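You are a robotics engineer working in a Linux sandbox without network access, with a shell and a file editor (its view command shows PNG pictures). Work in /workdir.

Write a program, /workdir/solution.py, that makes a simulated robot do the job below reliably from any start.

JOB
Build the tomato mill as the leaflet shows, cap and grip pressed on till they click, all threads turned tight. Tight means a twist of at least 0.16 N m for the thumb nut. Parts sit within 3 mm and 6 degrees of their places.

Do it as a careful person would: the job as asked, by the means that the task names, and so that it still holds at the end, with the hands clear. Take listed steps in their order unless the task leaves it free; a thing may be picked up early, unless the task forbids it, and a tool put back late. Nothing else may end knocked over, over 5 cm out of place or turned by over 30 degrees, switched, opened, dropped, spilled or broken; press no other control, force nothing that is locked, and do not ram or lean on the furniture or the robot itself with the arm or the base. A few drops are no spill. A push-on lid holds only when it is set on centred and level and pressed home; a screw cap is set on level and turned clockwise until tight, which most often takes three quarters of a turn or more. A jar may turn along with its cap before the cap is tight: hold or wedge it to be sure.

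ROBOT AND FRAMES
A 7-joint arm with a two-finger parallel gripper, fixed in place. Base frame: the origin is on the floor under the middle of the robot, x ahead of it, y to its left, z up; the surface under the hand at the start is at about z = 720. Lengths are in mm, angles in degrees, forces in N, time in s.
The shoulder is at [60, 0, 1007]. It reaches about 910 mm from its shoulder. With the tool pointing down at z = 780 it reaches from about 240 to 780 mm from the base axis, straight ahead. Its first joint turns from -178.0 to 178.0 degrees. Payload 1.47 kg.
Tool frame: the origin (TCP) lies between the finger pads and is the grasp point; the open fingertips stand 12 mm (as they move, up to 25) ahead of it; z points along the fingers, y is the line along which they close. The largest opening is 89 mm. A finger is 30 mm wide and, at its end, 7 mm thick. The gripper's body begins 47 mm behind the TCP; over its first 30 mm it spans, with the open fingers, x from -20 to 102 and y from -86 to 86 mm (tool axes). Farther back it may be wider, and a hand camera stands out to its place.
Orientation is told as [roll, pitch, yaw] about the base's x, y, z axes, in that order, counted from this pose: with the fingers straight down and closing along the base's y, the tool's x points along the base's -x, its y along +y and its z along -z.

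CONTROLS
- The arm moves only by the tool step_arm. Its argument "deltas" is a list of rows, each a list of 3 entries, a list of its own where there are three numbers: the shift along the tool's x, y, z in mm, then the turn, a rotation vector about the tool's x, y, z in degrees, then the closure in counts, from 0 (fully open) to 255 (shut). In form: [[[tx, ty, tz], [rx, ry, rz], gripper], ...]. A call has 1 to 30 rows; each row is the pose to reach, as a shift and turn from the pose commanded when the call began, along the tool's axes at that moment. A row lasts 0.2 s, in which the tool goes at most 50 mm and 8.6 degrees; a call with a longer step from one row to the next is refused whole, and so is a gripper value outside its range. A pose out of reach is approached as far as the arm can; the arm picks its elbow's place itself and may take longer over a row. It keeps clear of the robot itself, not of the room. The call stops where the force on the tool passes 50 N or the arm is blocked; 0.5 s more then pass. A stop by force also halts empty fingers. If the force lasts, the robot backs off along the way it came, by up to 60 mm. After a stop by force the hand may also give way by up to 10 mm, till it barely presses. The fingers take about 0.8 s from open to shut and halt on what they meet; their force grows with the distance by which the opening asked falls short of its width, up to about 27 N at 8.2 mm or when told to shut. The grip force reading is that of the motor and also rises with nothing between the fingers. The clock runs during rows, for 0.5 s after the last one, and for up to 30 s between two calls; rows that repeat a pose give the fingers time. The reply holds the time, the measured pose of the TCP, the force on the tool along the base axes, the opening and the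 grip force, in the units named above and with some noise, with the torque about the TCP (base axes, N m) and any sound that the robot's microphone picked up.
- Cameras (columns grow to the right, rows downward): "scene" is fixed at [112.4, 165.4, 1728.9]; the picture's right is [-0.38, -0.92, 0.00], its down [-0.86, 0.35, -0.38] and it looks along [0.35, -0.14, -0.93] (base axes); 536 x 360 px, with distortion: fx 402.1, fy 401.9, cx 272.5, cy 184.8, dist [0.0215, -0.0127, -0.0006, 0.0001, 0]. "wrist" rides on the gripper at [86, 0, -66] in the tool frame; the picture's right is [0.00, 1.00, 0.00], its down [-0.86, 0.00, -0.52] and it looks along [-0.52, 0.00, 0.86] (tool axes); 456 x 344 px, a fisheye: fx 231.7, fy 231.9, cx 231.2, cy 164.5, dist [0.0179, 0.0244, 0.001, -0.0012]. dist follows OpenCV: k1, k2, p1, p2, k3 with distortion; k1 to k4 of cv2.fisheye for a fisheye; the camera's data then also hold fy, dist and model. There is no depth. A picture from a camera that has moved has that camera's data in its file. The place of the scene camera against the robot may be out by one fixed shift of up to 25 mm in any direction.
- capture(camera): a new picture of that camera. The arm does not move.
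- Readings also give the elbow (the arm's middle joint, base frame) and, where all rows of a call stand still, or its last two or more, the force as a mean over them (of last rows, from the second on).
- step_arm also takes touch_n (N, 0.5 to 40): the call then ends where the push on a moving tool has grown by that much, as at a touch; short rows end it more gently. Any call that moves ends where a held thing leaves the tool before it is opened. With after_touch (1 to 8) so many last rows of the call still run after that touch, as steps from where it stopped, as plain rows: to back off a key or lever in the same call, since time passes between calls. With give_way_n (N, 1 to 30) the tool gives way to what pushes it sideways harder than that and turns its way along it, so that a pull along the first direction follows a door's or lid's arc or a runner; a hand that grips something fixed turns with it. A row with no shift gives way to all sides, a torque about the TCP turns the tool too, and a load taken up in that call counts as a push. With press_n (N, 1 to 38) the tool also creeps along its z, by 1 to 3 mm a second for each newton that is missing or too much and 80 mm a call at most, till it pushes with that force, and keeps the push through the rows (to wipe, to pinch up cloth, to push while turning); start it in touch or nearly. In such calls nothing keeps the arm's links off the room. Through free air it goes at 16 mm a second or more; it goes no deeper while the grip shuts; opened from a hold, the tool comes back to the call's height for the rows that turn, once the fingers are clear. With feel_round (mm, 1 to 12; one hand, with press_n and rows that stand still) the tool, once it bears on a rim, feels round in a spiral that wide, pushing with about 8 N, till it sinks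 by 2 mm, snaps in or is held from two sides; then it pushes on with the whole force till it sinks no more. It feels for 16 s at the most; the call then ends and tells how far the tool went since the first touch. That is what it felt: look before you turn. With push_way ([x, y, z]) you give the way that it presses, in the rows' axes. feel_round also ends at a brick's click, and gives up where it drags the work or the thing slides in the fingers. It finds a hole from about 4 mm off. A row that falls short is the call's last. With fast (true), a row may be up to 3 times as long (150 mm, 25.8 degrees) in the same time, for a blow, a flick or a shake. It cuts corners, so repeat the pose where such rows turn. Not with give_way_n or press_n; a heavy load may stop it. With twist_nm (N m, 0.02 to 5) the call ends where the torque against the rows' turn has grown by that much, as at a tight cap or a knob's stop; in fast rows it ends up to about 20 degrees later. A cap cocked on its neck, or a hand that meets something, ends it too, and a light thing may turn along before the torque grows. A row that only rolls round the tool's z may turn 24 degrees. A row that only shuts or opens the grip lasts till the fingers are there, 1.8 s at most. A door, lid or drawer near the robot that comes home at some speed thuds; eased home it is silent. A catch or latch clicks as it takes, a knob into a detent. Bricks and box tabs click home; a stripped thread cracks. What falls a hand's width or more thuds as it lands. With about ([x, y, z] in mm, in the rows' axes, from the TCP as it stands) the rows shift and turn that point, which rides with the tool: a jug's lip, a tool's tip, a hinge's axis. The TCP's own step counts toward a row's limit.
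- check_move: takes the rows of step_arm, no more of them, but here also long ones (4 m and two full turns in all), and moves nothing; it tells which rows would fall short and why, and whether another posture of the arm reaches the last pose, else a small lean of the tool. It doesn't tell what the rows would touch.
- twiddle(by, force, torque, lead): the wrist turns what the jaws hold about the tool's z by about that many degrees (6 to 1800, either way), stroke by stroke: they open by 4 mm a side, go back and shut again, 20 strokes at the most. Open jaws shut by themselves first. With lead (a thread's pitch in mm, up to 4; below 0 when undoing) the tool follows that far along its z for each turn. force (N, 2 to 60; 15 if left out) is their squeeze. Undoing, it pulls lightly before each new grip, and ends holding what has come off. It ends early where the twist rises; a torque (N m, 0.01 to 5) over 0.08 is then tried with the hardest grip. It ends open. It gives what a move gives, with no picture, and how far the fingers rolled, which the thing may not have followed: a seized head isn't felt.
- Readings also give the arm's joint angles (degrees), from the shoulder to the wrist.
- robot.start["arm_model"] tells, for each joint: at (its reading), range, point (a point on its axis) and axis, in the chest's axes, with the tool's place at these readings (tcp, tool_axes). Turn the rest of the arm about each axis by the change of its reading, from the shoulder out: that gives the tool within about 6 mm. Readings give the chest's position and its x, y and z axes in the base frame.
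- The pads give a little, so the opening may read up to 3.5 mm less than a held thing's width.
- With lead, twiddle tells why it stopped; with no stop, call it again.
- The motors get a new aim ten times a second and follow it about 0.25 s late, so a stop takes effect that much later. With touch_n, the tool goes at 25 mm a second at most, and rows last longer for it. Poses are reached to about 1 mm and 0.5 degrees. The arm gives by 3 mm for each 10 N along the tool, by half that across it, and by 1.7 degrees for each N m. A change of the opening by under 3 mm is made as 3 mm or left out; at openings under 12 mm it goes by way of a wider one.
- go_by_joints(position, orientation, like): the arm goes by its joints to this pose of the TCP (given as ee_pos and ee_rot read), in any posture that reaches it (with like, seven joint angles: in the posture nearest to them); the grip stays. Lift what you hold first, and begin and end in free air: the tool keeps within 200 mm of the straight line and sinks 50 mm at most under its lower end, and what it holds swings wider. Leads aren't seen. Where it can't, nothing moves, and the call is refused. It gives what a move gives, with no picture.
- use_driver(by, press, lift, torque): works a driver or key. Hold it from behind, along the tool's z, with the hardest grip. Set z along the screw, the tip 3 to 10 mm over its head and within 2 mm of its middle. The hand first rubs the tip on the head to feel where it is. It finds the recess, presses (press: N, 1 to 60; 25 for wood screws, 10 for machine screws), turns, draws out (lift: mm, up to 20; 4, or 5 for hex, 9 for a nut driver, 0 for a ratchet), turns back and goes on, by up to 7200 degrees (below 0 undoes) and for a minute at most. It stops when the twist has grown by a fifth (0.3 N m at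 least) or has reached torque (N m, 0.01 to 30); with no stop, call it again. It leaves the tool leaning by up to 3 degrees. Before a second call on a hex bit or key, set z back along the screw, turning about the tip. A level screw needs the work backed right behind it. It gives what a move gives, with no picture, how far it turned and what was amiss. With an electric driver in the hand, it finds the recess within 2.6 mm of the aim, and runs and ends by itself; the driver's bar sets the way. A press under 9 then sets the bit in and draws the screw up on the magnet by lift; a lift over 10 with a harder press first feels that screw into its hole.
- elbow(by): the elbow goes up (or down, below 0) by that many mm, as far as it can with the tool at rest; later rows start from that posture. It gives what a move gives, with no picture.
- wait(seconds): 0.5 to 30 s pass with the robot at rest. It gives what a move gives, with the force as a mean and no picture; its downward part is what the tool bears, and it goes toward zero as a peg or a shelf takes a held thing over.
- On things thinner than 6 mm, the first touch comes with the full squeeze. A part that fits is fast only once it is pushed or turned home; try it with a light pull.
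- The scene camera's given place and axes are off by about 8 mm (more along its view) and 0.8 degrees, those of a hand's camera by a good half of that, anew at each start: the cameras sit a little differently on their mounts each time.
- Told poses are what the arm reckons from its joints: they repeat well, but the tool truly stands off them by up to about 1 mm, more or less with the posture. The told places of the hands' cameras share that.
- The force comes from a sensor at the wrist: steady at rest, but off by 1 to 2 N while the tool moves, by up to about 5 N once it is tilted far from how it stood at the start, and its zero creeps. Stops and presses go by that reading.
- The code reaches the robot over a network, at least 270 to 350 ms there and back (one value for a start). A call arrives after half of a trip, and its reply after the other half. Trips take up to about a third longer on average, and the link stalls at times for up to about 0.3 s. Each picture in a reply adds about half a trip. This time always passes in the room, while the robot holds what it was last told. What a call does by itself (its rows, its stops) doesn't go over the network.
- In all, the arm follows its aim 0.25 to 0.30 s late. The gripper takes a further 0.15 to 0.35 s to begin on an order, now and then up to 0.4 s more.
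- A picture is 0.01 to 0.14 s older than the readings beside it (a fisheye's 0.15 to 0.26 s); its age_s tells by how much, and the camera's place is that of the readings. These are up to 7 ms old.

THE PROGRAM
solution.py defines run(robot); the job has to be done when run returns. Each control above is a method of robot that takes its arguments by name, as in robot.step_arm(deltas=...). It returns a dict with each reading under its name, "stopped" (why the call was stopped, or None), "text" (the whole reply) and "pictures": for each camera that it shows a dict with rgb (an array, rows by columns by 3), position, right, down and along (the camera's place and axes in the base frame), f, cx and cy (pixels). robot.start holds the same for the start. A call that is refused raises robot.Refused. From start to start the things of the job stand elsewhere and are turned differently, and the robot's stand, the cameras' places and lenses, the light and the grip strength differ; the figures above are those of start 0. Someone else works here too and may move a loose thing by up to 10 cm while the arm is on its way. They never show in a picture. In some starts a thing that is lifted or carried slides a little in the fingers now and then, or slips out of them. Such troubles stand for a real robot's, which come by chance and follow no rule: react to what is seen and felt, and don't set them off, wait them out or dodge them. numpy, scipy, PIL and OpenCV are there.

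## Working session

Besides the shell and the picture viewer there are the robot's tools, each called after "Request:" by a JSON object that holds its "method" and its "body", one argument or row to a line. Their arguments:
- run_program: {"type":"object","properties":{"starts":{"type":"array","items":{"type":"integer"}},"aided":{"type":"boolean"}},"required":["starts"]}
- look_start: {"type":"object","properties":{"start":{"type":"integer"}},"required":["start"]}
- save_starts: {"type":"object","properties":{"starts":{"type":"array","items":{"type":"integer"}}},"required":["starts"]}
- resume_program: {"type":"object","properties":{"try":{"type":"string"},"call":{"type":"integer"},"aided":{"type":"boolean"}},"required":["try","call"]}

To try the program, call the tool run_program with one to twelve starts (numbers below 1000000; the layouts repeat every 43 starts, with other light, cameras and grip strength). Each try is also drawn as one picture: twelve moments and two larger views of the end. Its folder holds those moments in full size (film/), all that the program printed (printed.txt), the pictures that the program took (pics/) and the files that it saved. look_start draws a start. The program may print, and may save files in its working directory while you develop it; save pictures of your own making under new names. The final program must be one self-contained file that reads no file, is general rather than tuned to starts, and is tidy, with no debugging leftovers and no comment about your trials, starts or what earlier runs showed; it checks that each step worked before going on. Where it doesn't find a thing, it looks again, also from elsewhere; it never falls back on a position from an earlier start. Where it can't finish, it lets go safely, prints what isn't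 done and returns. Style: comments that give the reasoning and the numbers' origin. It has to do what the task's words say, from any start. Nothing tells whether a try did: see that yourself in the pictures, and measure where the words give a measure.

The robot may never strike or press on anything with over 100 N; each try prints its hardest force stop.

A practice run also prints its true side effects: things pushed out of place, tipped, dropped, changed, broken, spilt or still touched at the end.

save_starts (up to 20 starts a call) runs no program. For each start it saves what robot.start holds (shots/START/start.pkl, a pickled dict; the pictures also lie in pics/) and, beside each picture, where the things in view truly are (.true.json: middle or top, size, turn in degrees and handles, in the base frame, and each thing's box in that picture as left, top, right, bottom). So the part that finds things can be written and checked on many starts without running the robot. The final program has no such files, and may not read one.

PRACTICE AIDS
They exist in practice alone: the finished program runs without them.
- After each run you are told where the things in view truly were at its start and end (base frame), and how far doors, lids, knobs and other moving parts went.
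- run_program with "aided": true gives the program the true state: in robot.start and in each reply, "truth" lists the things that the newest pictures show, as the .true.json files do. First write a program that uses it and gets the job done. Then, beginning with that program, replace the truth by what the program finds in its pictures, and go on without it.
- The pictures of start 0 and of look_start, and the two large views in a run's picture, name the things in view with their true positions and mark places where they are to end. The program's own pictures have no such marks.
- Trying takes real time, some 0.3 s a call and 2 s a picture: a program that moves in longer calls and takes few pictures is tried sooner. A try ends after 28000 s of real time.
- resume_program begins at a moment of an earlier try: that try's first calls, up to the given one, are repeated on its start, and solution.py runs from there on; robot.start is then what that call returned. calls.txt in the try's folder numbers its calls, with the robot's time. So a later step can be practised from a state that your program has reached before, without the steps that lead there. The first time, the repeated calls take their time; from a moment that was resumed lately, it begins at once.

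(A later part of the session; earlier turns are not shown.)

Request:
{"method": "run_program", "body": {
  "starts": [5,27,36,39,6,7,8,9,10,11,12,14],
  "aided": true
}}

```text
start 5: the program ran to its end; ended at 1620 s after 547 calls; force stops 0; side effects: none; picture: runs/027_start5/film.png
truly, at the start (base frame, mm): mill stand middle [413.0, -10.0, 808.0], turned 94.0 degrees; catch bowl middle [590.0, 214.0, 755.0], turned -13.0 degrees; red hopper middle [348.0, 251.0, 762.0], turned 128.0 degrees; sieve disc middle [545.0, 350.0, 741.0], turned -89.0 degrees; mill paddle middle [441.0, -391.0, 792.0], turned -92.0 degrees; press weight middle [472.0, -206.0, 738.0], turned -10.0 degrees; orange sleeve middle [551.0, -227.0, 740.0], turned -153.0 degrees; orange sleeve middle [364.0, -201.0, 740.0], turned -98.0 degrees; bridge bar middle [304.0, -306.0, 735.0], turned -92.0 degrees; flanged bush middle [543.0, -279.0, 740.0], turned -135.0 degrees; mill crank middle [398.0, -279.0, 747.0], turned 121.0 degrees; thumb nut middle [544.0, -168.0, 730.0], turned 56.0 degrees; thumb nut middle [519.0, -379.0, 737.0], turned -83.0 degrees; red cap middle [298.0, -151.0, 729.0], turned 170.0 degrees; wooden grip middle [365.0, -387.0, 741.0], turned -17.0 degrees; hopper board middle [446.0, 268.0, 725.0], turned -89.0 degrees
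truly, at the end (base frame, mm): mill stand middle [413.0, -10.0, 808.0], turned 94.0 degrees; red hopper middle [413.0, -10.0, 820.0], turned 94.0 degrees; sieve disc middle [413.0, -11.0, 802.0], turned -117.0 degrees; mill paddle middle [413.0, -11.0, 856.0], turned 94.0 degrees; press weight middle [412.0, -11.0, 836.0], turned 18.0 degrees; bridge bar middle [413.0, -10.0, 878.0], turned -86.0 degrees; flanged bush middle [413.0, -11.0, 884.0], turned -105.0 degrees; mill crank middle [409.0, 18.0, 912.0], turned 96.0 degrees; thumb nut middle [406.0, 82.0, 890.0], turned -166.0 degrees; thumb nut middle [420.0, -102.0, 890.0], turned 142.0 degrees; red cap middle [413.0, -11.0, 918.0], turned 103.0 degrees; wooden grip middle [406.0, 48.0, 922.0], turned -55.0 degrees; hopper board middle [446.0, 268.0, 725.0], turned -89.0 degrees
The mill is built.

start 27: the program did not end by itself; ended at 31 s after 19 calls; force stops 0; side effects: none; picture: runs/027_start27/film.png
truly, at the start (base frame, mm): mill stand middle [463.0, 58.0, 808.0], turned -91.0 degrees; catch bowl middle [548.0, 273.0, 755.0], turned -130.0 degrees; red hopper middle [377.0, 340.0, 762.0], turned -92.0 degrees; sieve disc middle [554.0, 414.0, 741.0], turned -92.0 degrees; mill paddle middle [397.0, -329.0, 792.0], turned 97.0 degrees; press weight middle [602.0, -100.0, 736.0], turned 7.0 degrees; orange sleeve middle [533.0, -285.0, 740.0], turned -39.0 degrees; orange sleeve middle [385.0, -93.0, 730.0], turned -60.0 degrees; bridge bar middle [297.0, -155.0, 735.0], turned -109.0 degrees; flanged bush middle [579.0, -253.0, 740.0], turned -1.0 degrees; mill crank middle [395.0, -224.0, 747.0], turned -90.0 degrees; thumb nut middle [577.0, -158.0, 737.0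], turned 86.0 degrees; thumb nut middle [580.0, -350.0, 737.0], turned 180.0 degrees; red cap middle [475.0, -318.0, 738.0], turned 76.0 degrees; wooden grip middle [578.0, -212.0, 741.0], turned 108.0 degrees; mill parts board middle [455.0, -240.0, 733.0], turned -90.0 degrees
truly, at the end (base frame, mm): mill stand middle [463.0, 58.0, 808.0], turned -91.0 degrees; catch bowl middle [548.0, 273.0, 755.0], turned -130.0 degrees; red hopper middle [377.0, 340.0, 762.0], turned -92.0 degrees; sieve disc middle [554.0, 414.0, 741.0], turned -92.0 degrees; mill paddle middle [397.0, -329.0, 792.0], turned 97.0 degrees; press weight middle [602.0, -100.0, 736.0], turned 7.0 degrees; orange sleeve middle [533.0, -285.0, 740.0], turned -39.0 degrees; orange sleeve middle [385.0, -93.0, 730.0], turned -60.0 degrees; bridge bar middle [297.0, -155.0, 735.0], turned -109.0 degrees; flanged bush middle [579.0, -253.0, 740.0], turned -1.0 degrees; mill crank middle [395.0, -224.0, 747.0], turned -90.0 degrees; thumb nut middle [577.0, -158.0, 737.0], turned 86.0 degrees; thumb nut middle [580.0, -350.0, 737.0], turned 180.0 degrees; red cap middle [475.0, -318.0, 738.0], turned 76.0 degrees; wooden grip middle [578.0, -212.0, 741.0], turned 108.0 degrees; hopper board middle [452.0, 338.0, 725.0], turned -92.0 degrees

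start 36: the program ran to its end; ended at 1489 s after 502 calls; force stops 0; side effects: none; picture: runs/027_start36/film.png
truly, at the start (base frame, mm): mill stand middle [376.0, 320.0, 808.0], turned -136.0 degrees; catch bowl middle [336.0, 529.0, 752.0], turned 35.0 degrees; red hopper middle [90.0, 443.0, 762.0], turned 5.0 degrees; sieve disc middle [217.0, 727.0, 739.0], turned -138.0 degrees; mill paddle middle [591.0, 45.0, 792.0], turned -35.0 degrees; press weight middle [548.0, 172.0, 738.0], turned 127.0 degrees; orange sleeve middle [526.0, 290.0, 740.0], turned -50.0 degrees; orange sleeve middle [651.0, 181.0, 740.0], turned -141.0 degrees; bridge bar middle [511.0, -35.0, 732.0], turned 130.0 degrees; flanged bush middle [479.0, 233.0, 740.0], turned -43.0 degrees; mill crank middle [353.0, 86.0, 729.0], turned -57.0 degrees; thumb nut middle [713.0, 158.0, 737.0], turned -167.0 degrees; thumb nut middle [690.0, 231.0, 737.0], turned -170.0 degrees; red cap middle [448.0, 132.0, 738.0], turned -67.0 degrees; wooden grip middle [380.0, 208.0, 731.0], turned 134.0 degrees; mill parts board middle [562.0, 152.0, 733.0], turned -45.0 degrees
truly, at the end (base frame, mm): mill stand middle [376.0, 320.0, 808.0], turned -136.0 degrees; catch bowl middle [376.0, 319.0, 757.0], turned -14.0 degrees; red hopper middle [376.0, 319.0, 820.0], turned -136.0 degrees; sieve disc middle [376.0, 318.0, 802.0], turned 131.0 degrees; mill paddle middle [377.0, 318.0, 856.0], turned -137.0 degrees; press weight middle [377.0, 318.0, 836.0], turned 170.0 degrees; bridge bar middle [376.0, 319.0, 878.0], turned -136.0 degrees; flanged bush middle [376.0, 319.0, 884.0], turned -2.0 degrees; mill crank middle [356.0, 297.0, 911.0], turned -135.0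 degrees; thumb nut middle [443.0, 383.0, 890.0], turned 51.0 degrees; thumb nut middle [310.0, 256.0, 890.0], turned 46.0 degrees; red cap middle [377.0, 318.0, 918.0], turned -39.0 degrees; wooden grip middle [335.0, 276.0, 922.0], turned 132.0 degrees; mill parts board middle [562.0, 152.0, 733.0], turned -45.0 degrees
The mill is built.

start 39: the program ran to its end; ended at 1523 s after 505 calls; force stops 0; side effects: none; picture: runs/027_start39/film.png
truly, at the start (base frame, mm): mill stand middle [405.0, 404.0, 808.0], turned -51.0 degrees; catch bowl middle [303.0, 628.0, 755.0], turned -43.0 degrees; red hopper middle [144.0, 539.0, 762.0], turned -42.0 degrees; sieve disc middle [201.0, 722.0, 741.0], turned -42.0 degrees; mill paddle middle [658.0, 134.0, 792.0], turned -45.0 degrees; press weight middle [554.0, 219.0, 738.0], turned -33.0 degrees; orange sleeve middle [650.0, 238.0, 740.0], turned -101.0 degrees; orange sleeve middle [590.0, 173.0, 740.0], turned 131.0 degrees; bridge bar middle [502.0, 92.0, 735.0], turned -45.0 degrees; flanged bush middle [554.0, 320.0, 740.0], turned 108.0 degrees; mill crank middle [584.0, 95.0, 747.0], turned 120.0 degrees; thumb nut middle [465.0, 266.0, 734.0], turned -137.0 degrees; thumb nut middle [740.0, 180.0, 737.0], turned -21.0 degrees; red cap middle [617.0, 309.0, 738.0], turned -54.0 degrees; wooden grip middle [474.0, 183.0, 741.0], turned 49.0 degrees; hopper board middle [194.0, 595.0, 725.0], turned -42.0 degrees
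truly, at the end (base frame, mm): mill stand middle [405.0, 404.0, 808.0], turned -51.0 degrees; catch bowl middle [405.0, 404.0, 757.0], turned -4.0 degrees; red hopper middle [404.0, 404.0, 820.0], turned -51.0 degrees; sieve disc middle [405.0, 405.0, 802.0], turned 43.0 degrees; mill paddle middle [405.0, 405.0, 856.0], turned -51.0 degrees; press weight middle [406.0, 405.0, 836.0], turned 10.0 degrees; orange sleeve middle [462.0, 333.0, 863.0], turned 151.0 degrees; bridge bar middle [405.0, 404.0, 878.0], turned 129.0 degrees; flanged bush middle [405.0, 405.0, 884.0], turned 129.0 degrees; mill crank middle [424.0, 382.0, 911.0], turned -51.0 degrees; thumb nut middle [347.0, 475.0, 890.0], turned 170.0 degrees; thumb nut middle [463.0, 332.0, 890.0], turned -163.0 degrees; red cap middle [405.0, 405.0, 918.0], turned -30.0 degrees; wooden grip middle [475.0, 181.0, 741.0], turned -39.0 degrees; mill parts board middle [597.0, 187.0, 733.0], turned -45.0 degrees
Not finished: no clear way. Still to be fitted: grip.

start 6: the program ran to its end; ended at 1002 s after 334 calls; force stops 0; side effects: none; picture: runs/027_start6/film.png
truly, at the start (base frame, mm): mill stand middle [485.0, 0.0, 808.0], turned -90.0 degrees; catch bowl middle [575.0, 205.0, 755.0], turned 40.0 degrees; red hopper middle [357.0, 238.0, 762.0], turned 84.0 degrees; sieve disc middle [542.0, 361.0, 741.0], turned -88.0 degrees; mill paddle middle [440.0, -384.0, 792.0], turned -89.0 degrees; press weight middle [349.0, -194.0, 738.0], turned 85.0 degrees; orange sleeve middle [588.0, -346.0, 740.0], turned -53.0 degrees; orange sleeve middle [589.0, -244.0, 740.0], turned -51.0 degrees; bridge bar middle [298.0, -307.0, 735.0], turned -89.0 degrees; flanged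 bush middle [450.0, -213.0, 740.0], turned 163.0 degrees; mill crank middle [373.0, -289.0, 747.0], turned -89.0 degrees; thumb nut middle [462.0, -159.0, 732.0], turned -61.0 degrees; thumb nut middle [534.0, -342.0, 737.0], turned -178.0 degrees; red cap middle [520.0, -217.0, 738.0], turned -176.0 degrees; wooden grip middle [363.0, -385.0, 741.0], turned -119.0 degrees; mill parts board middle [433.0, -304.0, 733.0], turned -89.0 degrees
truly, at the end (base frame, mm): mill stand middle [485.0, 0.0, 808.0], turned -90.0 degrees; red hopper middle [486.0, 0.0, 820.0], turned 90.0 degrees; sieve disc middle [487.0, -1.0, 802.0], turned -117.0 degrees; mill paddle middle [487.0, -1.0, 856.0], turned 90.0 degrees; press weight middle [487.0, -1.0, 836.0], turned -9.0 degrees; bridge bar middle [486.0, -1.0, 878.0], turned 90.0 degrees; flanged bush middle [486.0, -1.0, 884.0], turned -169.0 degrees; mill crank middle [373.0, -289.0, 747.0], turned -89.0 degrees; thumb nut middle [463.0, -159.0, 732.0], turned -63.0 degrees; thumb nut middle [485.0, -92.0, 890.0], turned 36.0 degrees; red cap middle [520.0, -217.0, 738.0], turned -176.0 degrees; wooden grip middle [358.0, -383.0, 741.0], turned 158.0 degrees; mill parts board middle [433.0, -304.0, 733.0], turned -89.0 degrees; mill leaflet middle [797.0, -164.0, 853.0], turned -85.0 degrees
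Not finished: no clear way. Still to be fitted: nut, crank, cap, grip.

start 7: the program ran to its end; ended at 1575 s after 516 calls; force stops 0; side effects: none; picture: runs/027_start7/film.png
truly, at the start (base frame, mm): mill stand middle [459.0, 6.0, 808.0], turned -165.0 degrees; catch bowl middle [632.0, 222.0, 753.0], turned 92.0 degrees; red hopper middle [388.0, 289.0, 762.0], turned -92.0 degrees; sieve disc middle [566.0, 362.0, 741.0], turned -92.0 degrees; mill paddle middle [473.0, -380.0, 792.0], turned 177.0 degrees; press weight middle [363.0, -389.0, 738.0], turned 82.0 degrees; orange sleeve middle [582.0, -235.0, 740.0], turned 14.0 degrees; orange sleeve middle [496.0, -286.0, 740.0], turned 175.0 degrees; bridge bar middle [296.0, -289.0, 735.0], turned -93.0 degrees; flanged bush middle [541.0, -210.0, 740.0], turned -138.0 degrees; mill crank middle [372.0, -277.0, 747.0], turned -93.0 degrees; thumb nut middle [452.0, -194.0, 737.0], turned 16.0 degrees; thumb nut middle [450.0, -293.0, 737.0], turned -132.0 degrees; red cap middle [456.0, -239.0, 738.0], turned -57.0 degrees; wooden grip middle [356.0, -164.0, 741.0], turned 166.0 degrees; mill parts board middle [431.0, -297.0, 733.0], turned -93.0 degrees
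truly, at the end (base frame, mm): mill stand middle [459.0, 6.0, 808.0], turned -165.0 degrees; catch bowl middle [459.0, 7.0, 757.0], turned -27.0 degrees; red hopper middle [460.0, 6.0, 820.0], turned -165.0 degrees; sieve disc middle [460.0, 6.0, 802.0], turned -146.0 degrees; mill paddle middle [460.0, 6.0, 856.0], turned -164.0 degrees; press weight middle [461.0, 5.0, 836.0], turned 137.0 degrees; orange sleeve middle [549.0, 30.0, 863.0], turned 66.0 degrees; orange sleeve middle [371.0, -17.0, 863.0], turned -157.0 degrees; bridge bar middle [460.0, 6.0, 878.0], turned 15.0 degrees; flanged bush middle [461.0, 6.0, 884.0], turned -121.0 degrees; mill crank middle [432.0, -1.0, 912.0], turned -167.0 degrees; thumb nut middle [548.0, 30.0, 890.0], turned -127.0 degrees; thumb nut middle [370.0, -17.0, 890.0], turned 86.0 degrees; red cap middle [460.0, 6.0, 918.0], turned -18.0 degrees; wooden grip middle [403.0, -8.0, 922.0], turned -54.0 degrees; mill parts board middle [431.0, -297.0, 733.0], turned -93.0 degrees
The mill is built.

start 8: the program ran to its end; ended at 1005 s after 446 calls; force stops 0; side effects: none; picture: runs/027_start8/film.png
truly, at the start (base frame, mm): mill stand middle [269.0, 414.0, 808.0], turned -48.0 degrees; catch bowl middle [213.0, 694.0, 755.0], turned 137.0 degrees; red hopper middle [44.0, 532.0, 762.0], turned -166.0 degrees; sieve disc middle [95.0, 760.0, 741.0], turned -45.0 degrees; mill paddle middle [551.0, 170.0, 792.0], turned -45.0 degrees; press weight middle [447.0, 192.0, 738.0], turned -111.0 degrees; orange sleeve middle [511.0, 414.0, 740.0], turned 103.0 degrees; orange sleeve middle [491.0, 128.0, 740.0], turned -147.0 degrees; bridge bar middle [329.0, 154.0, 734.0], turned -53.0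 degrees; flanged bush middle [625.0, 200.0, 740.0], turned 110.0 degrees; mill crank middle [358.0, 295.0, 737.0], turned -132.0 degrees; thumb nut middle [465.0, 330.0, 737.0], turned -95.0 degrees; thumb nut middle [583.0, 254.0, 737.0], turned 44.0 degrees; red cap middle [424.0, 296.0, 738.0], turned 64.0 degrees; wooden grip middle [514.0, 85.0, 741.0], turned -90.0 degrees; hopper board middle [81.0, 633.0, 725.0], turned -45.0 degrees
truly, at the end (base frame, mm): mill stand middle [269.0, 414.0, 808.0], turned -48.0 degrees; catch bowl middle [270.0, 415.0, 757.0], turned 176.0 degrees; red hopper middle [269.0, 414.0, 820.0], turned 132.0 degrees; sieve disc middle [269.0, 414.0, 802.0], turned 56.0 degrees; mill paddle middle [269.0, 414.0, 856.0], turned -49.0 degrees; press weight middle [269.0, 415.0, 836.0], turned -79.0 degrees; orange sleeve middle [209.0, 483.0, 863.0], turned 180.0 degrees; orange sleeve middle [331.0, 345.0, 863.0], turned -71.0 degrees; bridge bar middle [-7.0, 581.0, 735.0], turned 140.0 degrees; flanged bush middle [625.0, 200.0, 740.0], turned 110.0 degrees; mill crank middle [358.0, 295.0, 737.0], turned -132.0 degrees; thumb nut middle [465.0, 330.0, 737.0], turned -95.0 degrees; thumb nut middle [583.0, 254.0, 737.0], turned 44.0 degrees; red cap middle [424.0, 296.0, 738.0], turned 64.0 degrees; wooden grip middle [514.0, 85.0, 741.0], turned -90.0 degrees; hopper board middle [81.0, 633.0, 725.0], turned -45.0 degrees
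Not finished: no clear way. Still to be fitted: bar, bush, nut, nut, crank, cap, grip.

start 9: the program ran to its end; ended at 1990 s after 754 calls; force stops 0; side effects: none; picture: runs/027_start9/film.png
truly, at the start (base frame, mm): mill stand middle [204.0, 436.0, 808.0], turned -141.0 degrees; catch bowl middle [188.0, 705.0, 755.0], turned -71.0 degrees; red hopper middle [-26.0, 543.0, 762.0], turned -85.0 degrees; sieve disc middle [53.0, 787.0, 741.0], turned -46.0 degrees; mill paddle middle [516.0, 205.0, 792.0], turned -45.0 degrees; press weight middle [516.0, 323.0, 738.0], turned -74.0 degrees; orange sleeve middle [409.0, 342.0, 740.0], turned 105.0 degrees; orange sleeve middle [462.0, 116.0, 740.0], turned -179.0 degrees; bridge bar middle [322.0, 158.0, 733.0], turned 139.0 degrees; flanged bush middle [564.0, 267.0, 740.0], turned -119.0 degrees; mill crank middle [402.0, 227.0, 747.0], turned -45.0 degrees; thumb nut middle [438.0, 445.0, 730.0], turned -157.0 degrees; thumb nut middle [622.0, 269.0, 737.0], turned -135.0 degrees; red cap middle [393.0, 296.0, 738.0], turned 150.0 degrees; wooden grip middle [471.0, 290.0, 741.0], turned -150.0 degrees
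truly, at the end (base frame, mm): mill stand middle [204.0, 436.0, 808.0], turned -141.0 degrees; red hopper middle [205.0, 436.0, 820.0], turned -141.0 degrees; sieve disc middle [205.0, 437.0, 802.0], turned -112.0 degrees; mill paddle middle [205.0, 437.0, 856.0], turned -140.0 degrees; press weight middle [205.0, 437.0, 836.0], turned -73.0 degrees; bridge bar middle [205.0, 436.0, 878.0], turned -141.0 degrees; flanged bush middle [205.0, 436.0, 884.0], turned -85.0 degrees; mill crank middle [229.0, 455.0, 911.0], turned 37.0 degrees; thumb nut middle [133.0, 377.0, 890.0], turned -10.0 degrees; thumb nut middle [276.0, 494.0, 890.0], turned 110.0 degrees; red cap middle [205.0, 437.0, 918.0], turned 159.0 degrees; wooden grip middle [252.0, 473.0, 922.0], turned -86.0 degrees; hopper board middle [37.0, 660.0, 725.0], turned -46.0 degrees; mill parts board middle [456.0, 258.0, 733.0], turned -45.0 degrees; mill leaflet middle [635.0, 533.0, 853.0], turned -54.0 degrees
The mill is built.

start 10: the program ran to its end; ended at 1506 s after 496 calls; force stops 0; side effects: none; picture: runs/027_start10/film.png
truly, at the start (base frame, mm): mill stand middle [402.0, 373.0, 808.0], turned 28.0 degrees; catch bowl middle [368.0, 604.0, 755.0], turned -47.0 degrees; red hopper middle [203.0, 538.0, 762.0], turned -47.0 degrees; sieve disc middle [275.0, 717.0, 741.0], turned -47.0 degrees; mill paddle middle [693.0, 99.0, 792.0], turned -45.0 degrees; press weight middle [618.0, 219.0, 738.0], turned -131.0 degrees; orange sleeve middle [457.0, 201.0, 729.0], turned 50.0 degrees; orange sleeve middle [571.0, 185.0, 740.0], turned -9.0 degrees; bridge bar middle [502.0, 79.0, 735.0], turned -52.0 degrees; flanged bush middle [766.0, 132.0, 740.0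], turned -33.0 degrees; mill crank middle [632.0, 274.0, 747.0], turned 135.0 degrees; thumb nut middle [642.0, 320.0, 737.0], turned -135.0 degrees; thumb nut middle [740.0, 247.0, 737.0], turned -14.0 degrees; red cap middle [771.0, 194.0, 738.0], turned 77.0 degrees; wooden grip middle [504.0, 230.0, 737.0], turned 135.0 degrees; mill parts board middle [633.0, 152.0, 733.0], turned -45.0 degrees
truly, at the end (base frame, mm): mill stand middle [403.0, 372.0, 808.0], turned 28.0 degrees; catch bowl middle [402.0, 372.0, 757.0], turned -67.0 degrees; red hopper middle [402.0, 372.0, 820.0], turned -152.0 degrees; sieve disc middle [402.0, 372.0, 802.0], turned 69.0 degrees; mill paddle middle [402.0, 372.0, 856.0], turned -154.0 degrees; press weight middle [402.0, 372.0, 836.0], turned -168.0 degrees; orange sleeve middle [484.0, 415.0, 863.0], turned -11.0 degrees; orange sleeve middle [321.0, 329.0, 863.0], turned 29.0 degrees; bridge bar middle [403.0, 372.0, 878.0], turned 28.0 degrees; flanged bush middle [402.0, 372.0, 884.0], turned -8.0 degrees; mill crank middle [375.0, 360.0, 911.0], turned -154.0 degrees; thumb nut middle [484.0, 415.0, 890.0], turned 60.0 degrees; thumb nut middle [321.0, 330.0, 890.0], turned -143.0 degrees; red cap middle [401.0, 372.0, 919.0], turned -10.0 degrees; wooden grip middle [348.0, 347.0, 921.0], turned 132.0 degrees; hopper board middle [257.0, 590.0, 725.0], turned -47.0 degrees
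The mill is built.

start 11: the program ran to its end; ended at 1479 s after 506 calls; force stops 0; side effects: none; picture: runs/027_start11/film.png
truly, at the start (base frame, mm): mill stand middle [342.0, 366.0, 808.0], turned 74.0 degrees; catch bowl middle [261.0, 580.0, 755.0], turned -44.0 degrees; red hopper middle [99.0, 507.0, 762.0], turned -44.0 degrees; sieve disc middle [163.0, 689.0, 741.0], turned -44.0 degrees; mill paddle middle [616.0, 83.0, 792.0], turned -41.0 degrees; press weight middle [584.0, 190.0, 738.0], turned -90.0 degrees; orange sleeve middle [689.0, 162.0, 740.0], turned 33.0 degrees; orange sleeve middle [491.0, 221.0, 740.0], turned 109.0 degrees; bridge bar middle [464.0, 31.0, 735.0], turned -41.0 degrees; flanged bush middle [508.0, 163.0, 740.0], turned -111.0 degrees; mill crank middle [501.0, 98.0, 747.0], turned -41.0 degrees; thumb nut middle [524.0, 271.0, 737.0], turned 153.0 degrees; thumb nut middle [551.0, 329.0, 737.0], turned -157.0 degrees; red cap middle [379.0, 133.0, 738.0], turned -112.0 degrees; wooden grip middle [451.0, 257.0, 731.0], turned 126.0 degrees; mill parts board middle [553.0, 132.0, 733.0], turned -41.0 degrees
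truly, at the end (base frame, mm): mill stand middle [342.0, 366.0, 808.0], turned 74.0 degrees; catch bowl middle [341.0, 366.0, 757.0], turned -49.0 degrees; red hopper middle [342.0, 367.0, 820.0], turned -106.0 degrees; sieve disc middle [343.0, 368.0, 802.0], turned -81.0 degrees; mill paddle middle [343.0, 367.0, 856.0], turned -106.0 degrees; press weight middle [343.0, 367.0, 836.0], turned -79.0 degrees; bridge bar middle [343.0, 366.0, 878.0], turned 74.0 degrees; flanged bush middle [343.0, 367.0, 884.0], turned -88.0 degrees; mill crank middle [335.0, 339.0, 911.0], turned -106.0 degrees; thumb nut middle [318.0, 278.0, 890.0], turned -2.0 degrees; thumb nut middle [367.0, 455.0, 890.0], turned 63.0 degrees; red cap middle [343.0, 367.0, 919.0], turned -82.0 degrees; wooden grip middle [327.0, 310.0, 921.0], turned 70.0 degrees; mill parts board middle [553.0, 132.0, 733.0], turned -41.0 degrees; hopper board middle [151.0, 561.0, 725.0], turned -44.0 degrees
The mill is built.

start 12: the program ran to its end; ended at 1685 s after 598 calls; force stops 0; side effects: none; picture: runs/027_start12/film.png
truly, at the start (base frame, mm): mill stand middle [378.0, 378.0, 808.0], turned -45.0 degrees; catch bowl middle [318.0, 621.0, 755.0], turned -93.0 degrees; red hopper middle [124.0, 412.0, 762.0], turned -44.0 degrees; sieve disc middle [167.0, 690.0, 741.0], turned -45.0 degrees; mill paddle middle [604.0, 83.0, 792.0], turned -45.0 degrees; press weight middle [570.0, 178.0, 738.0], turned -101.0 degrees; orange sleeve middle [425.0, 247.0, 729.0], turned 32.0 degrees; orange sleeve middle [496.0, 152.0, 740.0], turned -25.0 degrees; bridge bar middle [396.0, 105.0, 735.0], turned 124.0 degrees; flanged bush middle [629.0, 227.0, 740.0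], turned -45.0 degrees; mill crank middle [490.0, 104.0, 747.0], turned -45.0 degrees; thumb nut middle [518.0, 313.0, 733.0], turned -102.0 degrees; thumb nut middle [685.0, 174.0, 737.0], turned -37.0 degrees; red cap middle [581.0, 250.0, 738.0], turned -115.0 degrees; wooden grip middle [513.0, 24.0, 741.0], turned 65.0 degrees; mill parts board middle [543.0, 136.0, 733.0], turned -45.0 degrees
truly, at the end (base frame, mm): mill stand middle [378.0, 378.0, 808.0], turned -45.0 degrees; catch bowl middle [377.0, 377.0, 757.0], turned -113.0 degrees; red hopper middle [379.0, 378.0, 820.0], turned -45.0 degrees; sieve disc middle [379.0, 377.0, 802.0], turned -84.0 degrees; mill paddle middle [379.0, 377.0, 856.0], turned -44.0 degrees; press weight middle [379.0, 377.0, 836.0], turned -82.0 degrees; orange sleeve middle [314.0, 443.0, 863.0], turned -89.0 degrees; bridge bar middle [378.0, 378.0, 878.0], turned 135.0 degrees; flanged bush middle [379.0, 377.0, 884.0], turned -27.0 degrees; mill crank middle [400.0, 356.0, 911.0], turned -46.0 degrees; thumb nut middle [313.0, 443.0, 890.0], turned 114.0 degrees; thumb nut middle [443.0, 313.0, 890.0], turned -160.0 degrees; red cap middle [379.0, 377.0, 918.0], turned -88.0 degrees; wooden grip middle [420.0, 335.0, 922.0], turned -25.0 degrees; mill leaflet middle [710.0, 429.0, 853.0], turned -53.0 degrees; mill parts board middle [543.0, 136.0, 733.0], turned -45.0 degrees
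The mill is built.

start 14: the program ran to its end; ended at 2029 s after 620 calls; force stops 0; side effects: none; picture: runs/027_start14/film.png
truly, at the start (base frame, mm): mill stand middle [318.0, 369.0, 808.0], turned 32.0 degrees; catch bowl middle [305.0, 623.0, 755.0], turned -131.0 degrees; red hopper middle [97.0, 500.0, 762.0], turned -75.0 degrees; sieve disc middle [169.0, 709.0, 741.0], turned -47.0 degrees; mill paddle middle [587.0, 134.0, 792.0], turned -45.0 degrees; press weight middle [330.0, 188.0, 736.0], turned 109.0 degrees; orange sleeve middle [493.0, 179.0, 740.0], turned 3.0 degrees; orange sleeve middle [694.0, 215.0, 740.0], turned 86.0 degrees; bridge bar middle [513.0, 86.0, 735.0], turned -49.0 degrees; flanged bush middle [584.0, 258.0, 740.0], turned 27.0 degrees; mill crank middle [463.0, 245.0, 747.0], turned -47.0 degrees; thumb nut middle [502.0, 365.0, 733.0], turned -98.0 degrees; thumb nut middle [390.0, 100.0, 737.0], turned 117.0 degrees; red cap middle [515.0, 254.0, 738.0], turned -67.0 degrees; wooden grip middle [423.0, 206.0, 741.0], turned 147.0 degrees; mill parts board middle [527.0, 187.0, 733.0], turned -45.0 degrees
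truly, at the end (base frame, mm): mill stand middle [318.0, 369.0, 808.0], turned 32.0 degrees; red hopper middle [319.0, 369.0, 820.0], turned -148.0 degrees; sieve disc middle [318.0, 369.0, 802.0], turned -8.0 degrees; mill paddle middle [318.0, 370.0, 856.0], turned -147.0 degrees; press weight middle [318.0, 370.0, 836.0], turned 62.0 degrees; bridge bar middle [319.0, 369.0, 878.0], turned 32.0 degrees; flanged bush middle [318.0, 369.0, 884.0], turned 140.0 degrees; mill crank middle [293.0, 355.0, 911.0], turned -149.0 degrees; thumb nut middle [397.0, 417.0, 890.0], turned -42.0 degrees; thumb nut middle [240.0, 321.0, 890.0], turned -7.0 degrees; red cap middle [318.0, 370.0, 918.0], turned -60.0 degrees; wooden grip middle [268.0, 339.0, 922.0], turned -14.0 degrees; hopper board middle [150.0, 582.0, 725.0], turned -47.0 degrees; mill parts board middle [527.0, 187.0, 733.0], turned -45.0 degrees
The mill is built.
```

```bash
cd /workdir/dev; python s1.py 027 | cut -c1-1300
```

```text
027_start5 #51 the hopper has been moved; #325   REF; #382 the cap has turned in the hand; #392 set_down tilt 90; #409 the cap has turned in the hand; #418 set_down tilt 25; #475 set_down tilt 0; #512 swing -45.0; #539 swing 45.0; FINISHED call 544 t 1614 crank   yaw 96.0   true  yaw 96 | p || The mill is built.
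027_start6 #313 no clear way; #315 no clear way; #316 no clear way; #317 no clear way; #318 no clear way; #319 no clear way; #320 no clear way; #321 no clear way; #322 no clear way; #323 no clear way; #324 no clear way; #325 no clear way; #326 no clear way; #327 no clear way; #328 no clear way; #329 no clear way || Not finished: no clear way. Still to be fitted: nut, crank, cap, grip.
027_start7 #31 heard: thud; #31 (SLIPw the measured one; #37 inspect False off [-0.9 -1.4 13.4] sc 0.06 bowl [455.8 5; #59 no clear way; #139 the paddle has been moved; #328   REF; #441 the grip has turned in the hand; #448 set_down tilt 15; #484 swing 45.0; #508 swing -42.1; FINISHED call 513 t 1569 crank   yaw -167.4   true  yaw -167 || The mill is built.
027_start8 #235 the mill is not where it was; #249 no clear way; #264 no clear way; #279 no clear way; #295 no clear way; #311 no clear way; #326 no clear way; #342 no clear way; #358 no clear way; #374 no clear way; #389 no clear way; #405 no clear way; #420 no clear way; #436 no clear way; #437 no clear way; #445 set_down tilt 0 || Not finished: no clear way. Still to be fitted: bar, bush, nut, nut, crank, cap, grip.
027_start9 #223 the mill is not where it was; #294   REF; #317 the mill is not to be found; #372 no clear way; #387 no clear way; #390 heard: thud; #390 (SLIPw the measured one; #409 find_mill stand [205.4 438.5 808.6] tilt 0.1 yaw -140.3; #414 inspect False off [-2.5 2.0 -28.8] sc 0.06 bar [204.0 4; #585 the cap has turned in the hand; #592 set_down tilt 25; #676 swing -45.0; #704 swing 51.2; #718 swing -2.8; #732 swing 2.8; #746 swing -3.3; FINISHED call 751 t 1984 crank   yaw 37.4   true  yaw 37 | p || The mill is built.
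027_start10 #193 the sleeve has turned in the hand; #200 set_down tilt 0; #421 set_down tilt 90; #463 swing 45.0; #489 swing -46.1; FINISHED call 494 t 1500 crank   yaw -154.5   true  yaw -154 || The mill is built.
027_start11 #55 (r5: SLIP; #324 (r5: SLIP; #471 swing -45.0; #499 swing 46.6; FINISHED call 504 t 1473 crank   yaw -105.7   true  yaw -106 || The mill is built.
027_start12 #43 inspect False off [2.7 1.9 3.0] sc 0.51 bowl [380.4 380.; #55 heard: thud; #55 (SLIPw the measured one; #225 the sleeve has turned in the hand; #232 set_down tilt 0; #271 the fingers did not close on the bar; #284 the fingers did not close on the bar; #389 set_down tilt 0; #429 (r5: SLIP; #521 set_down tilt 0; #563 swing 65.0; #591 swing -66.1; FINISHED call 596 t 1679 crank   yaw -46.1   true  yaw -46 | || The mill is built.
027_start14 #150 lower weight False left [0.0 -1.3 118.4]; #163 lower weight False left [-2.2 -0.7 118.9]; #176 lower weight False left [-2.0 1.3 119.2]; #176 the weight does not go on; #190 lower weight False left [-0.7 -2.0 119.3]; #205 lower weight False left [2.6 3.7 119.2]; #218 lower weight False left [0.0 0.9 118.3]; #218 the weight does not go on; #226 set_down tilt 25; #416 set_down tilt 0; #469 lower crank False left [0.3 1.2 50.6]; #480 lower crank False left [1.1 1.5 51.5]; #545 the grip has turned in the hand; #552 set_down tilt 0; #587 swing 45.0; #613 swing -65.9; FINISHED call 618 t 2023 crank   yaw -149.2   true  yaw -149 || The mill is built.
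027_start27  || 
027_start36 #340 the crank has turned in the hand; #347 set_down tilt 25; #432 set_down tilt 0; #471 swing -45.0; #495 swing 46.1; FINISHED call 500 t 1482 crank   yaw -134.9   true  yaw -135 || The mill is built.
027_start39 #327 set_down tilt 0; #347 the nut has turned in the hand; #354 set_down tilt 90; #367   REF; #378 set_down tilt 0; #484 no clear way; #485 no clear way; #486 no clear way; #487 no clear way; #488 no clear way; #489 no clear way; #490 no clear way; #491 no clear way; #492 no clear way; #493 no clear way; #494 no clear way; #495 no clear way; #496 no clear way; #497 no clear way; #498 no clear way; #499 no clear way || Not finished: no clear way. Still to be fitted: grip.
```

```bash
cd /workdir; ls runs | tail -30; wc -l dev/src/*.py
```

```text
021_start27
021_start33
021_start36
021_start39
021_start4
021_start5
022_start36
023_start36
024_start13
024_start22
024_start27
024_start33
024_start36
024_start39
024_start4
024_start5
025_start33
026_start33
027_start10
027_start11
027_start12
027_start14
027_start27
027_start36
027_start39
027_start5
027_start6
027_start7
027_start8
027_start9
  110 dev/src/10_geom.py
  149 dev/src/20_solids.py
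   73 dev/src/30_parts.py
  174 dev/src/40_hand.py
  370 dev/src/50_view.py
  186 dev/src/60_grasp.py
  240 dev/src/70_work.py
  143 dev/src/75_hands.py
  381 dev/src/80_build.py
 1826 total
```

```bash
cd /workdir/dev; cat src/40_hand.py
```

```text
# ---------------------------------------------------------------- hand and arm

WIDEST = 88.8   # opening at 0 counts; it falls about evenly to nothing at 255


def tip_reach(width):
    """How far the fingertips stand ahead of the TCP: they swing on links of 55 mm."""
    return np.sqrt(55.0 ** 2 - (width / 2 - 8.9) ** 2) - 30.3


def pads(width):
    tip = tip_reach(width)
    return [Box((-15, 15), (s * width / 2, s * (width / 2 + 7)), (tip - 38, tip)) for s in (-1, 1)]


@functools.cache
def hand_shape(width):
    """Pads, fingers, knuckles, outer links and housing, in the tool frame."""
    tip, half, boxes = tip_reach(width), width / 2, pads(width)
    link = tip - 62 - 0.22 * width
    for s in (-1, 1):
        boxes += [Box((-9, 9), (s * (half + 7), s * (half + 13)), (tip - 45, tip - 10)),
                  Box((-16, 16), (s * (half + 2), s * (half + 22)), (tip - 58, tip - 39)),
                  Box((-16, 16), (s * min(half + 2, 18), s * (half + 22)), (-50, min(tip - 52, -46))),
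                  Box((-8, 8), (s * (half + 20), s * (half + 34)), (link - 15, (tip - 48 + link) / 2)),
                  Box((-8, 8), (s * (half + 30), s * (54 + 0.4 * width)), (link - 22, link + 3))]
    return Shape(boxes + [Box((-23, 23), (-54, 54), (-75, -47)), Box((-30, 30), (-54, 54), (-115, -75)),
                          Box((-40, 40), (-54, 54), (-290, -115))])


@functools.cache
def hand_points(width):
    """Points over the hand and its camera, dense enough that an 8 mm rod cannot hide between them."""
    camera = [Box((70, 110), (-13, 13), (-98, -60)), Box((30, 80), (-6, 6), (-130, -90))]
    points = []
    for box in hand_shape(width).solids + camera:
        step = 5.0 if box.half.max() < 25 else 7.5 if box.half.max() < 60 else 12.0
        grid = np.stack(np.meshgrid(*[np.linspace(-1, 1, int(np.ceil(2 * h / step)) + 1) for h in box.half]), -1)
        grid = grid.reshape(-1, 3)
        points.append(box.middle + box.half * grid[np.abs(grid).max(1) > 0.999])
    return np.vstack(points)


class Kinematics:
    """Forward and inverse kinematics from the arm model that the robot gives."""

    def __init__(self, start):
        model = start['arm_model']
        chest = Pose(start['chest position'], np.array(start['chest axes']).T)
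        self.at, self.range = np.array(model['at']), np.array(model['range'])
        self.points, self.axes = chest(model['point']), unit(np.array(model['axis']) @ chest.R.T)
        self.tool = chest @ Pose(model['tcp'], Rotation.from_matrix(np.array(model['tool_axes']).T).as_matrix())
        self.shoulder = self.points[1]

    def forward(self, q):
        """The tool's pose, and a point on each joint's axis with that axis."""
        R, p, points, axes = np.eye(3), np.zeros(3), [], []
        for point, axis, angle in zip(self.points, self.axes, q - self.at):
            points.append(R @ point + p)
            axes.append(R @ axis)
            R = R @ turn(axis * angle)
            p = points[-1] - R @ point
        return Pose(p, R) @ self.tool, np.array(points), np.array(axes)

    def solve(self, pose, seed):
        """Joint angles near the seed that put the tool at this pose; or None."""
        if norm(pose(-247 * Z) - self.shoulder) > 725:    # 247 mm back to the wrist; 649 + 76 mm of arm
            return None
        q = np.array(seed, float)
        ease = np.array([1, 1, 0.3, 1, 0.7, 1, 1])      # the third joint is to move least
        for _ in range(40):
            tool, points, axes = self.forward(q)
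            error = np.r_[pose.p - tool.p, 200 * cv2.Rodrigues(pose.R @ tool.R.T)[0].ravel()]
            if norm(error) < 0.1:
                return q
            J = np.hstack([np.cross(axes, tool.p - points), 200 * axes]).T * ease
            move = np.degrees(ease * (J.T @ np.linalg.solve(J @ J.T + 25 * np.eye(6), error)))
            q += move * min(1, 25 / np.abs(move).max())
        return None

    def inverse(self, pose, seed=None):
        """Joint angles of the usual posture: elbow up and in the arm's plane, well inside the limits; or None."""
        if seed is None:
            azimuth = heading(pose(-200 * Z) - self.shoulder)
            out = np.degrees(np.arctan2(pose.axis @ turn(Z * azimuth)[:, 0], -pose.axis[2]))
            seed = [azimuth, 15, 0, 110, 0, 55 - out, 180 - (Pose(R=pose.R @ DOWN).yaw - azimuth) % 360]
        if (q := self.solve(pose, seed)) is None:
            return None
        q[6] = wrap(q[6])
        inside = (q > self.range[:, 0] + 8).all() and (q < self.range[:, 1] - 8).all()
        return q if inside and 22 < q[3] < 166 and abs(q[2]) < 45 and abs(q[4]) < 115 else None

    def way(self, first, last):
        """Even steps of the joints, each of which moves the tool by some 30 mm or 8 degrees at most."""
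        return np.linspace(first, last, int(np.abs(last - first) @ [1, 1, 1, 1, 0.5, 0.5, 0.25] / 2) + 2)[1:]

    def clear(self, q, things, gap=70.0):
        """Are forearm and wrist clear of everything? They are up to 60 mm thick round these points; the forearm bows aside."""
        _, points, axes = self.forward(q)
        forearm = points[4] - np.outer(np.arange(0, 301, 50), axes[4])
        points = np.vstack([forearm, forearm[:5] + 50 * axes[5], points[6:]])
        return points[:, 2].min() - TABLE >= gap and all(t.distance(points, gap) >= gap for t in things)


class Arm:
    """The robot's controls in base-frame poses, with its latest readings."""

    def __init__(self, robot):
        self.robot, self.counts = robot, 0
        self.sounds = ''    # what has been heard since this was last emptied
        self.kinematics = Kinematics(robot.start)
        self.read(robot.start)

    def read(self, reply, aim=None):
        """Take in a reply; True unless the call was stopped."""
        self.stopped = reply.get('stopped')
        self.sounds += ' '.join(line for line in reply['text'].splitlines() if line.startswith('heard'))
        self.pose = Pose(reply['ee_pos'], Rotation.from_euler('xyz', reply['ee_rot'], degrees=True).as_matrix() @ DOWN)
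        self.q, self.width = np.array(reply['joint angles']), reply['grip_width']
        # Rows count from the pose last commanded, about which the tool scatters by up to 1 mm.
        # Where that pose is not known, as after a stop, the measured one stands in for it.
        known = aim and not self.stopped and norm(aim.p - self.pose.p) < 1.8 and twist(aim, self.pose) < 1
        self.aim = aim if known else self.pose
        return not self.stopped

    def hears(self, *sounds):
        """Has one of these been heard? It counts only once."""
        heard = any(sound in self.sounds for sound in sounds)
        for sound in sounds:
            self.sounds = self.sounds.replace(sound, '')
        return heard

    def step(self, poses, **options):
        """Through these poses, one to a row; True unless it was stopped."""
        for call in (poses[k:k + 30] for k in range(0, len(poses), 30)):
            steps = [self.aim.inverse() @ pose for pose in call]
            rows = [[step.p.tolist(), turn_of(step.R).tolist(), self.counts] for step in steps]
            yields = 'give_way_n' in options or 'press_n' in options
            if not self.read(self.robot.step_arm(deltas=rows, **options), None if yields else call[-1]):
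                return False
        return True

    def line(self, goal, stride=40.0, **options):
        """Straight to the goal, at most `stride` mm a row."""
        rows = int(max(norm(goal.p - self.aim.p) / stride, twist(self.aim, goal) / 7.5)) + 1
        return self.step([between(self.aim, goal, share) for share in np.linspace(0, 1, rows + 1)[1:]], **options)

    def sink(self, seat, up):
        """Slowly down along this line to 3 mm past the seat, giving way sideways, till something pushes back with 6 N."""
        while (left := (self.aim.p - seat.p) @ up + 3) > 1.5:
            if not self.line(self.aim.shifted(-up * min(left, 47)), 1.6, touch_n=6, give_way_n=1.5) or left < 47:
                break

    def press(self, force, rows, up, **options):
        """Push down along this line with this force."""
        return self.step([self.aim] * rows, press_n=force, push_way=(-up @ self.aim.R).tolist(), **options)

    def by_joints(self, pose, q):
        """To this pose in this posture. Some ways, as through a straight wrist, are refused: rows can follow those."""
        angles = Rotation.from_matrix(pose.R @ DOWN).as_euler('xyz', degrees=True).tolist()
        try:
            return self.read(self.robot.go_by_joints(position=pose.p.tolist(), orientation=angles, like=q.tolist()), pose)
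        except self.robot.Refused:
            way = [self.kinematics.forward(q)[0] for q in self.kinematics.way(self.q, q)]
            return self.line(way[0]) and self.step(way[1:-1]) and self.line(pose)

    def jaws(self, width):
        self.counts = int(round(255 * np.clip(1 - width / WIDEST, 0, 1)))
        self.step([self.aim])

    def wait(self, seconds):
        self.read(self.robot.wait(seconds=seconds), self.aim)
```

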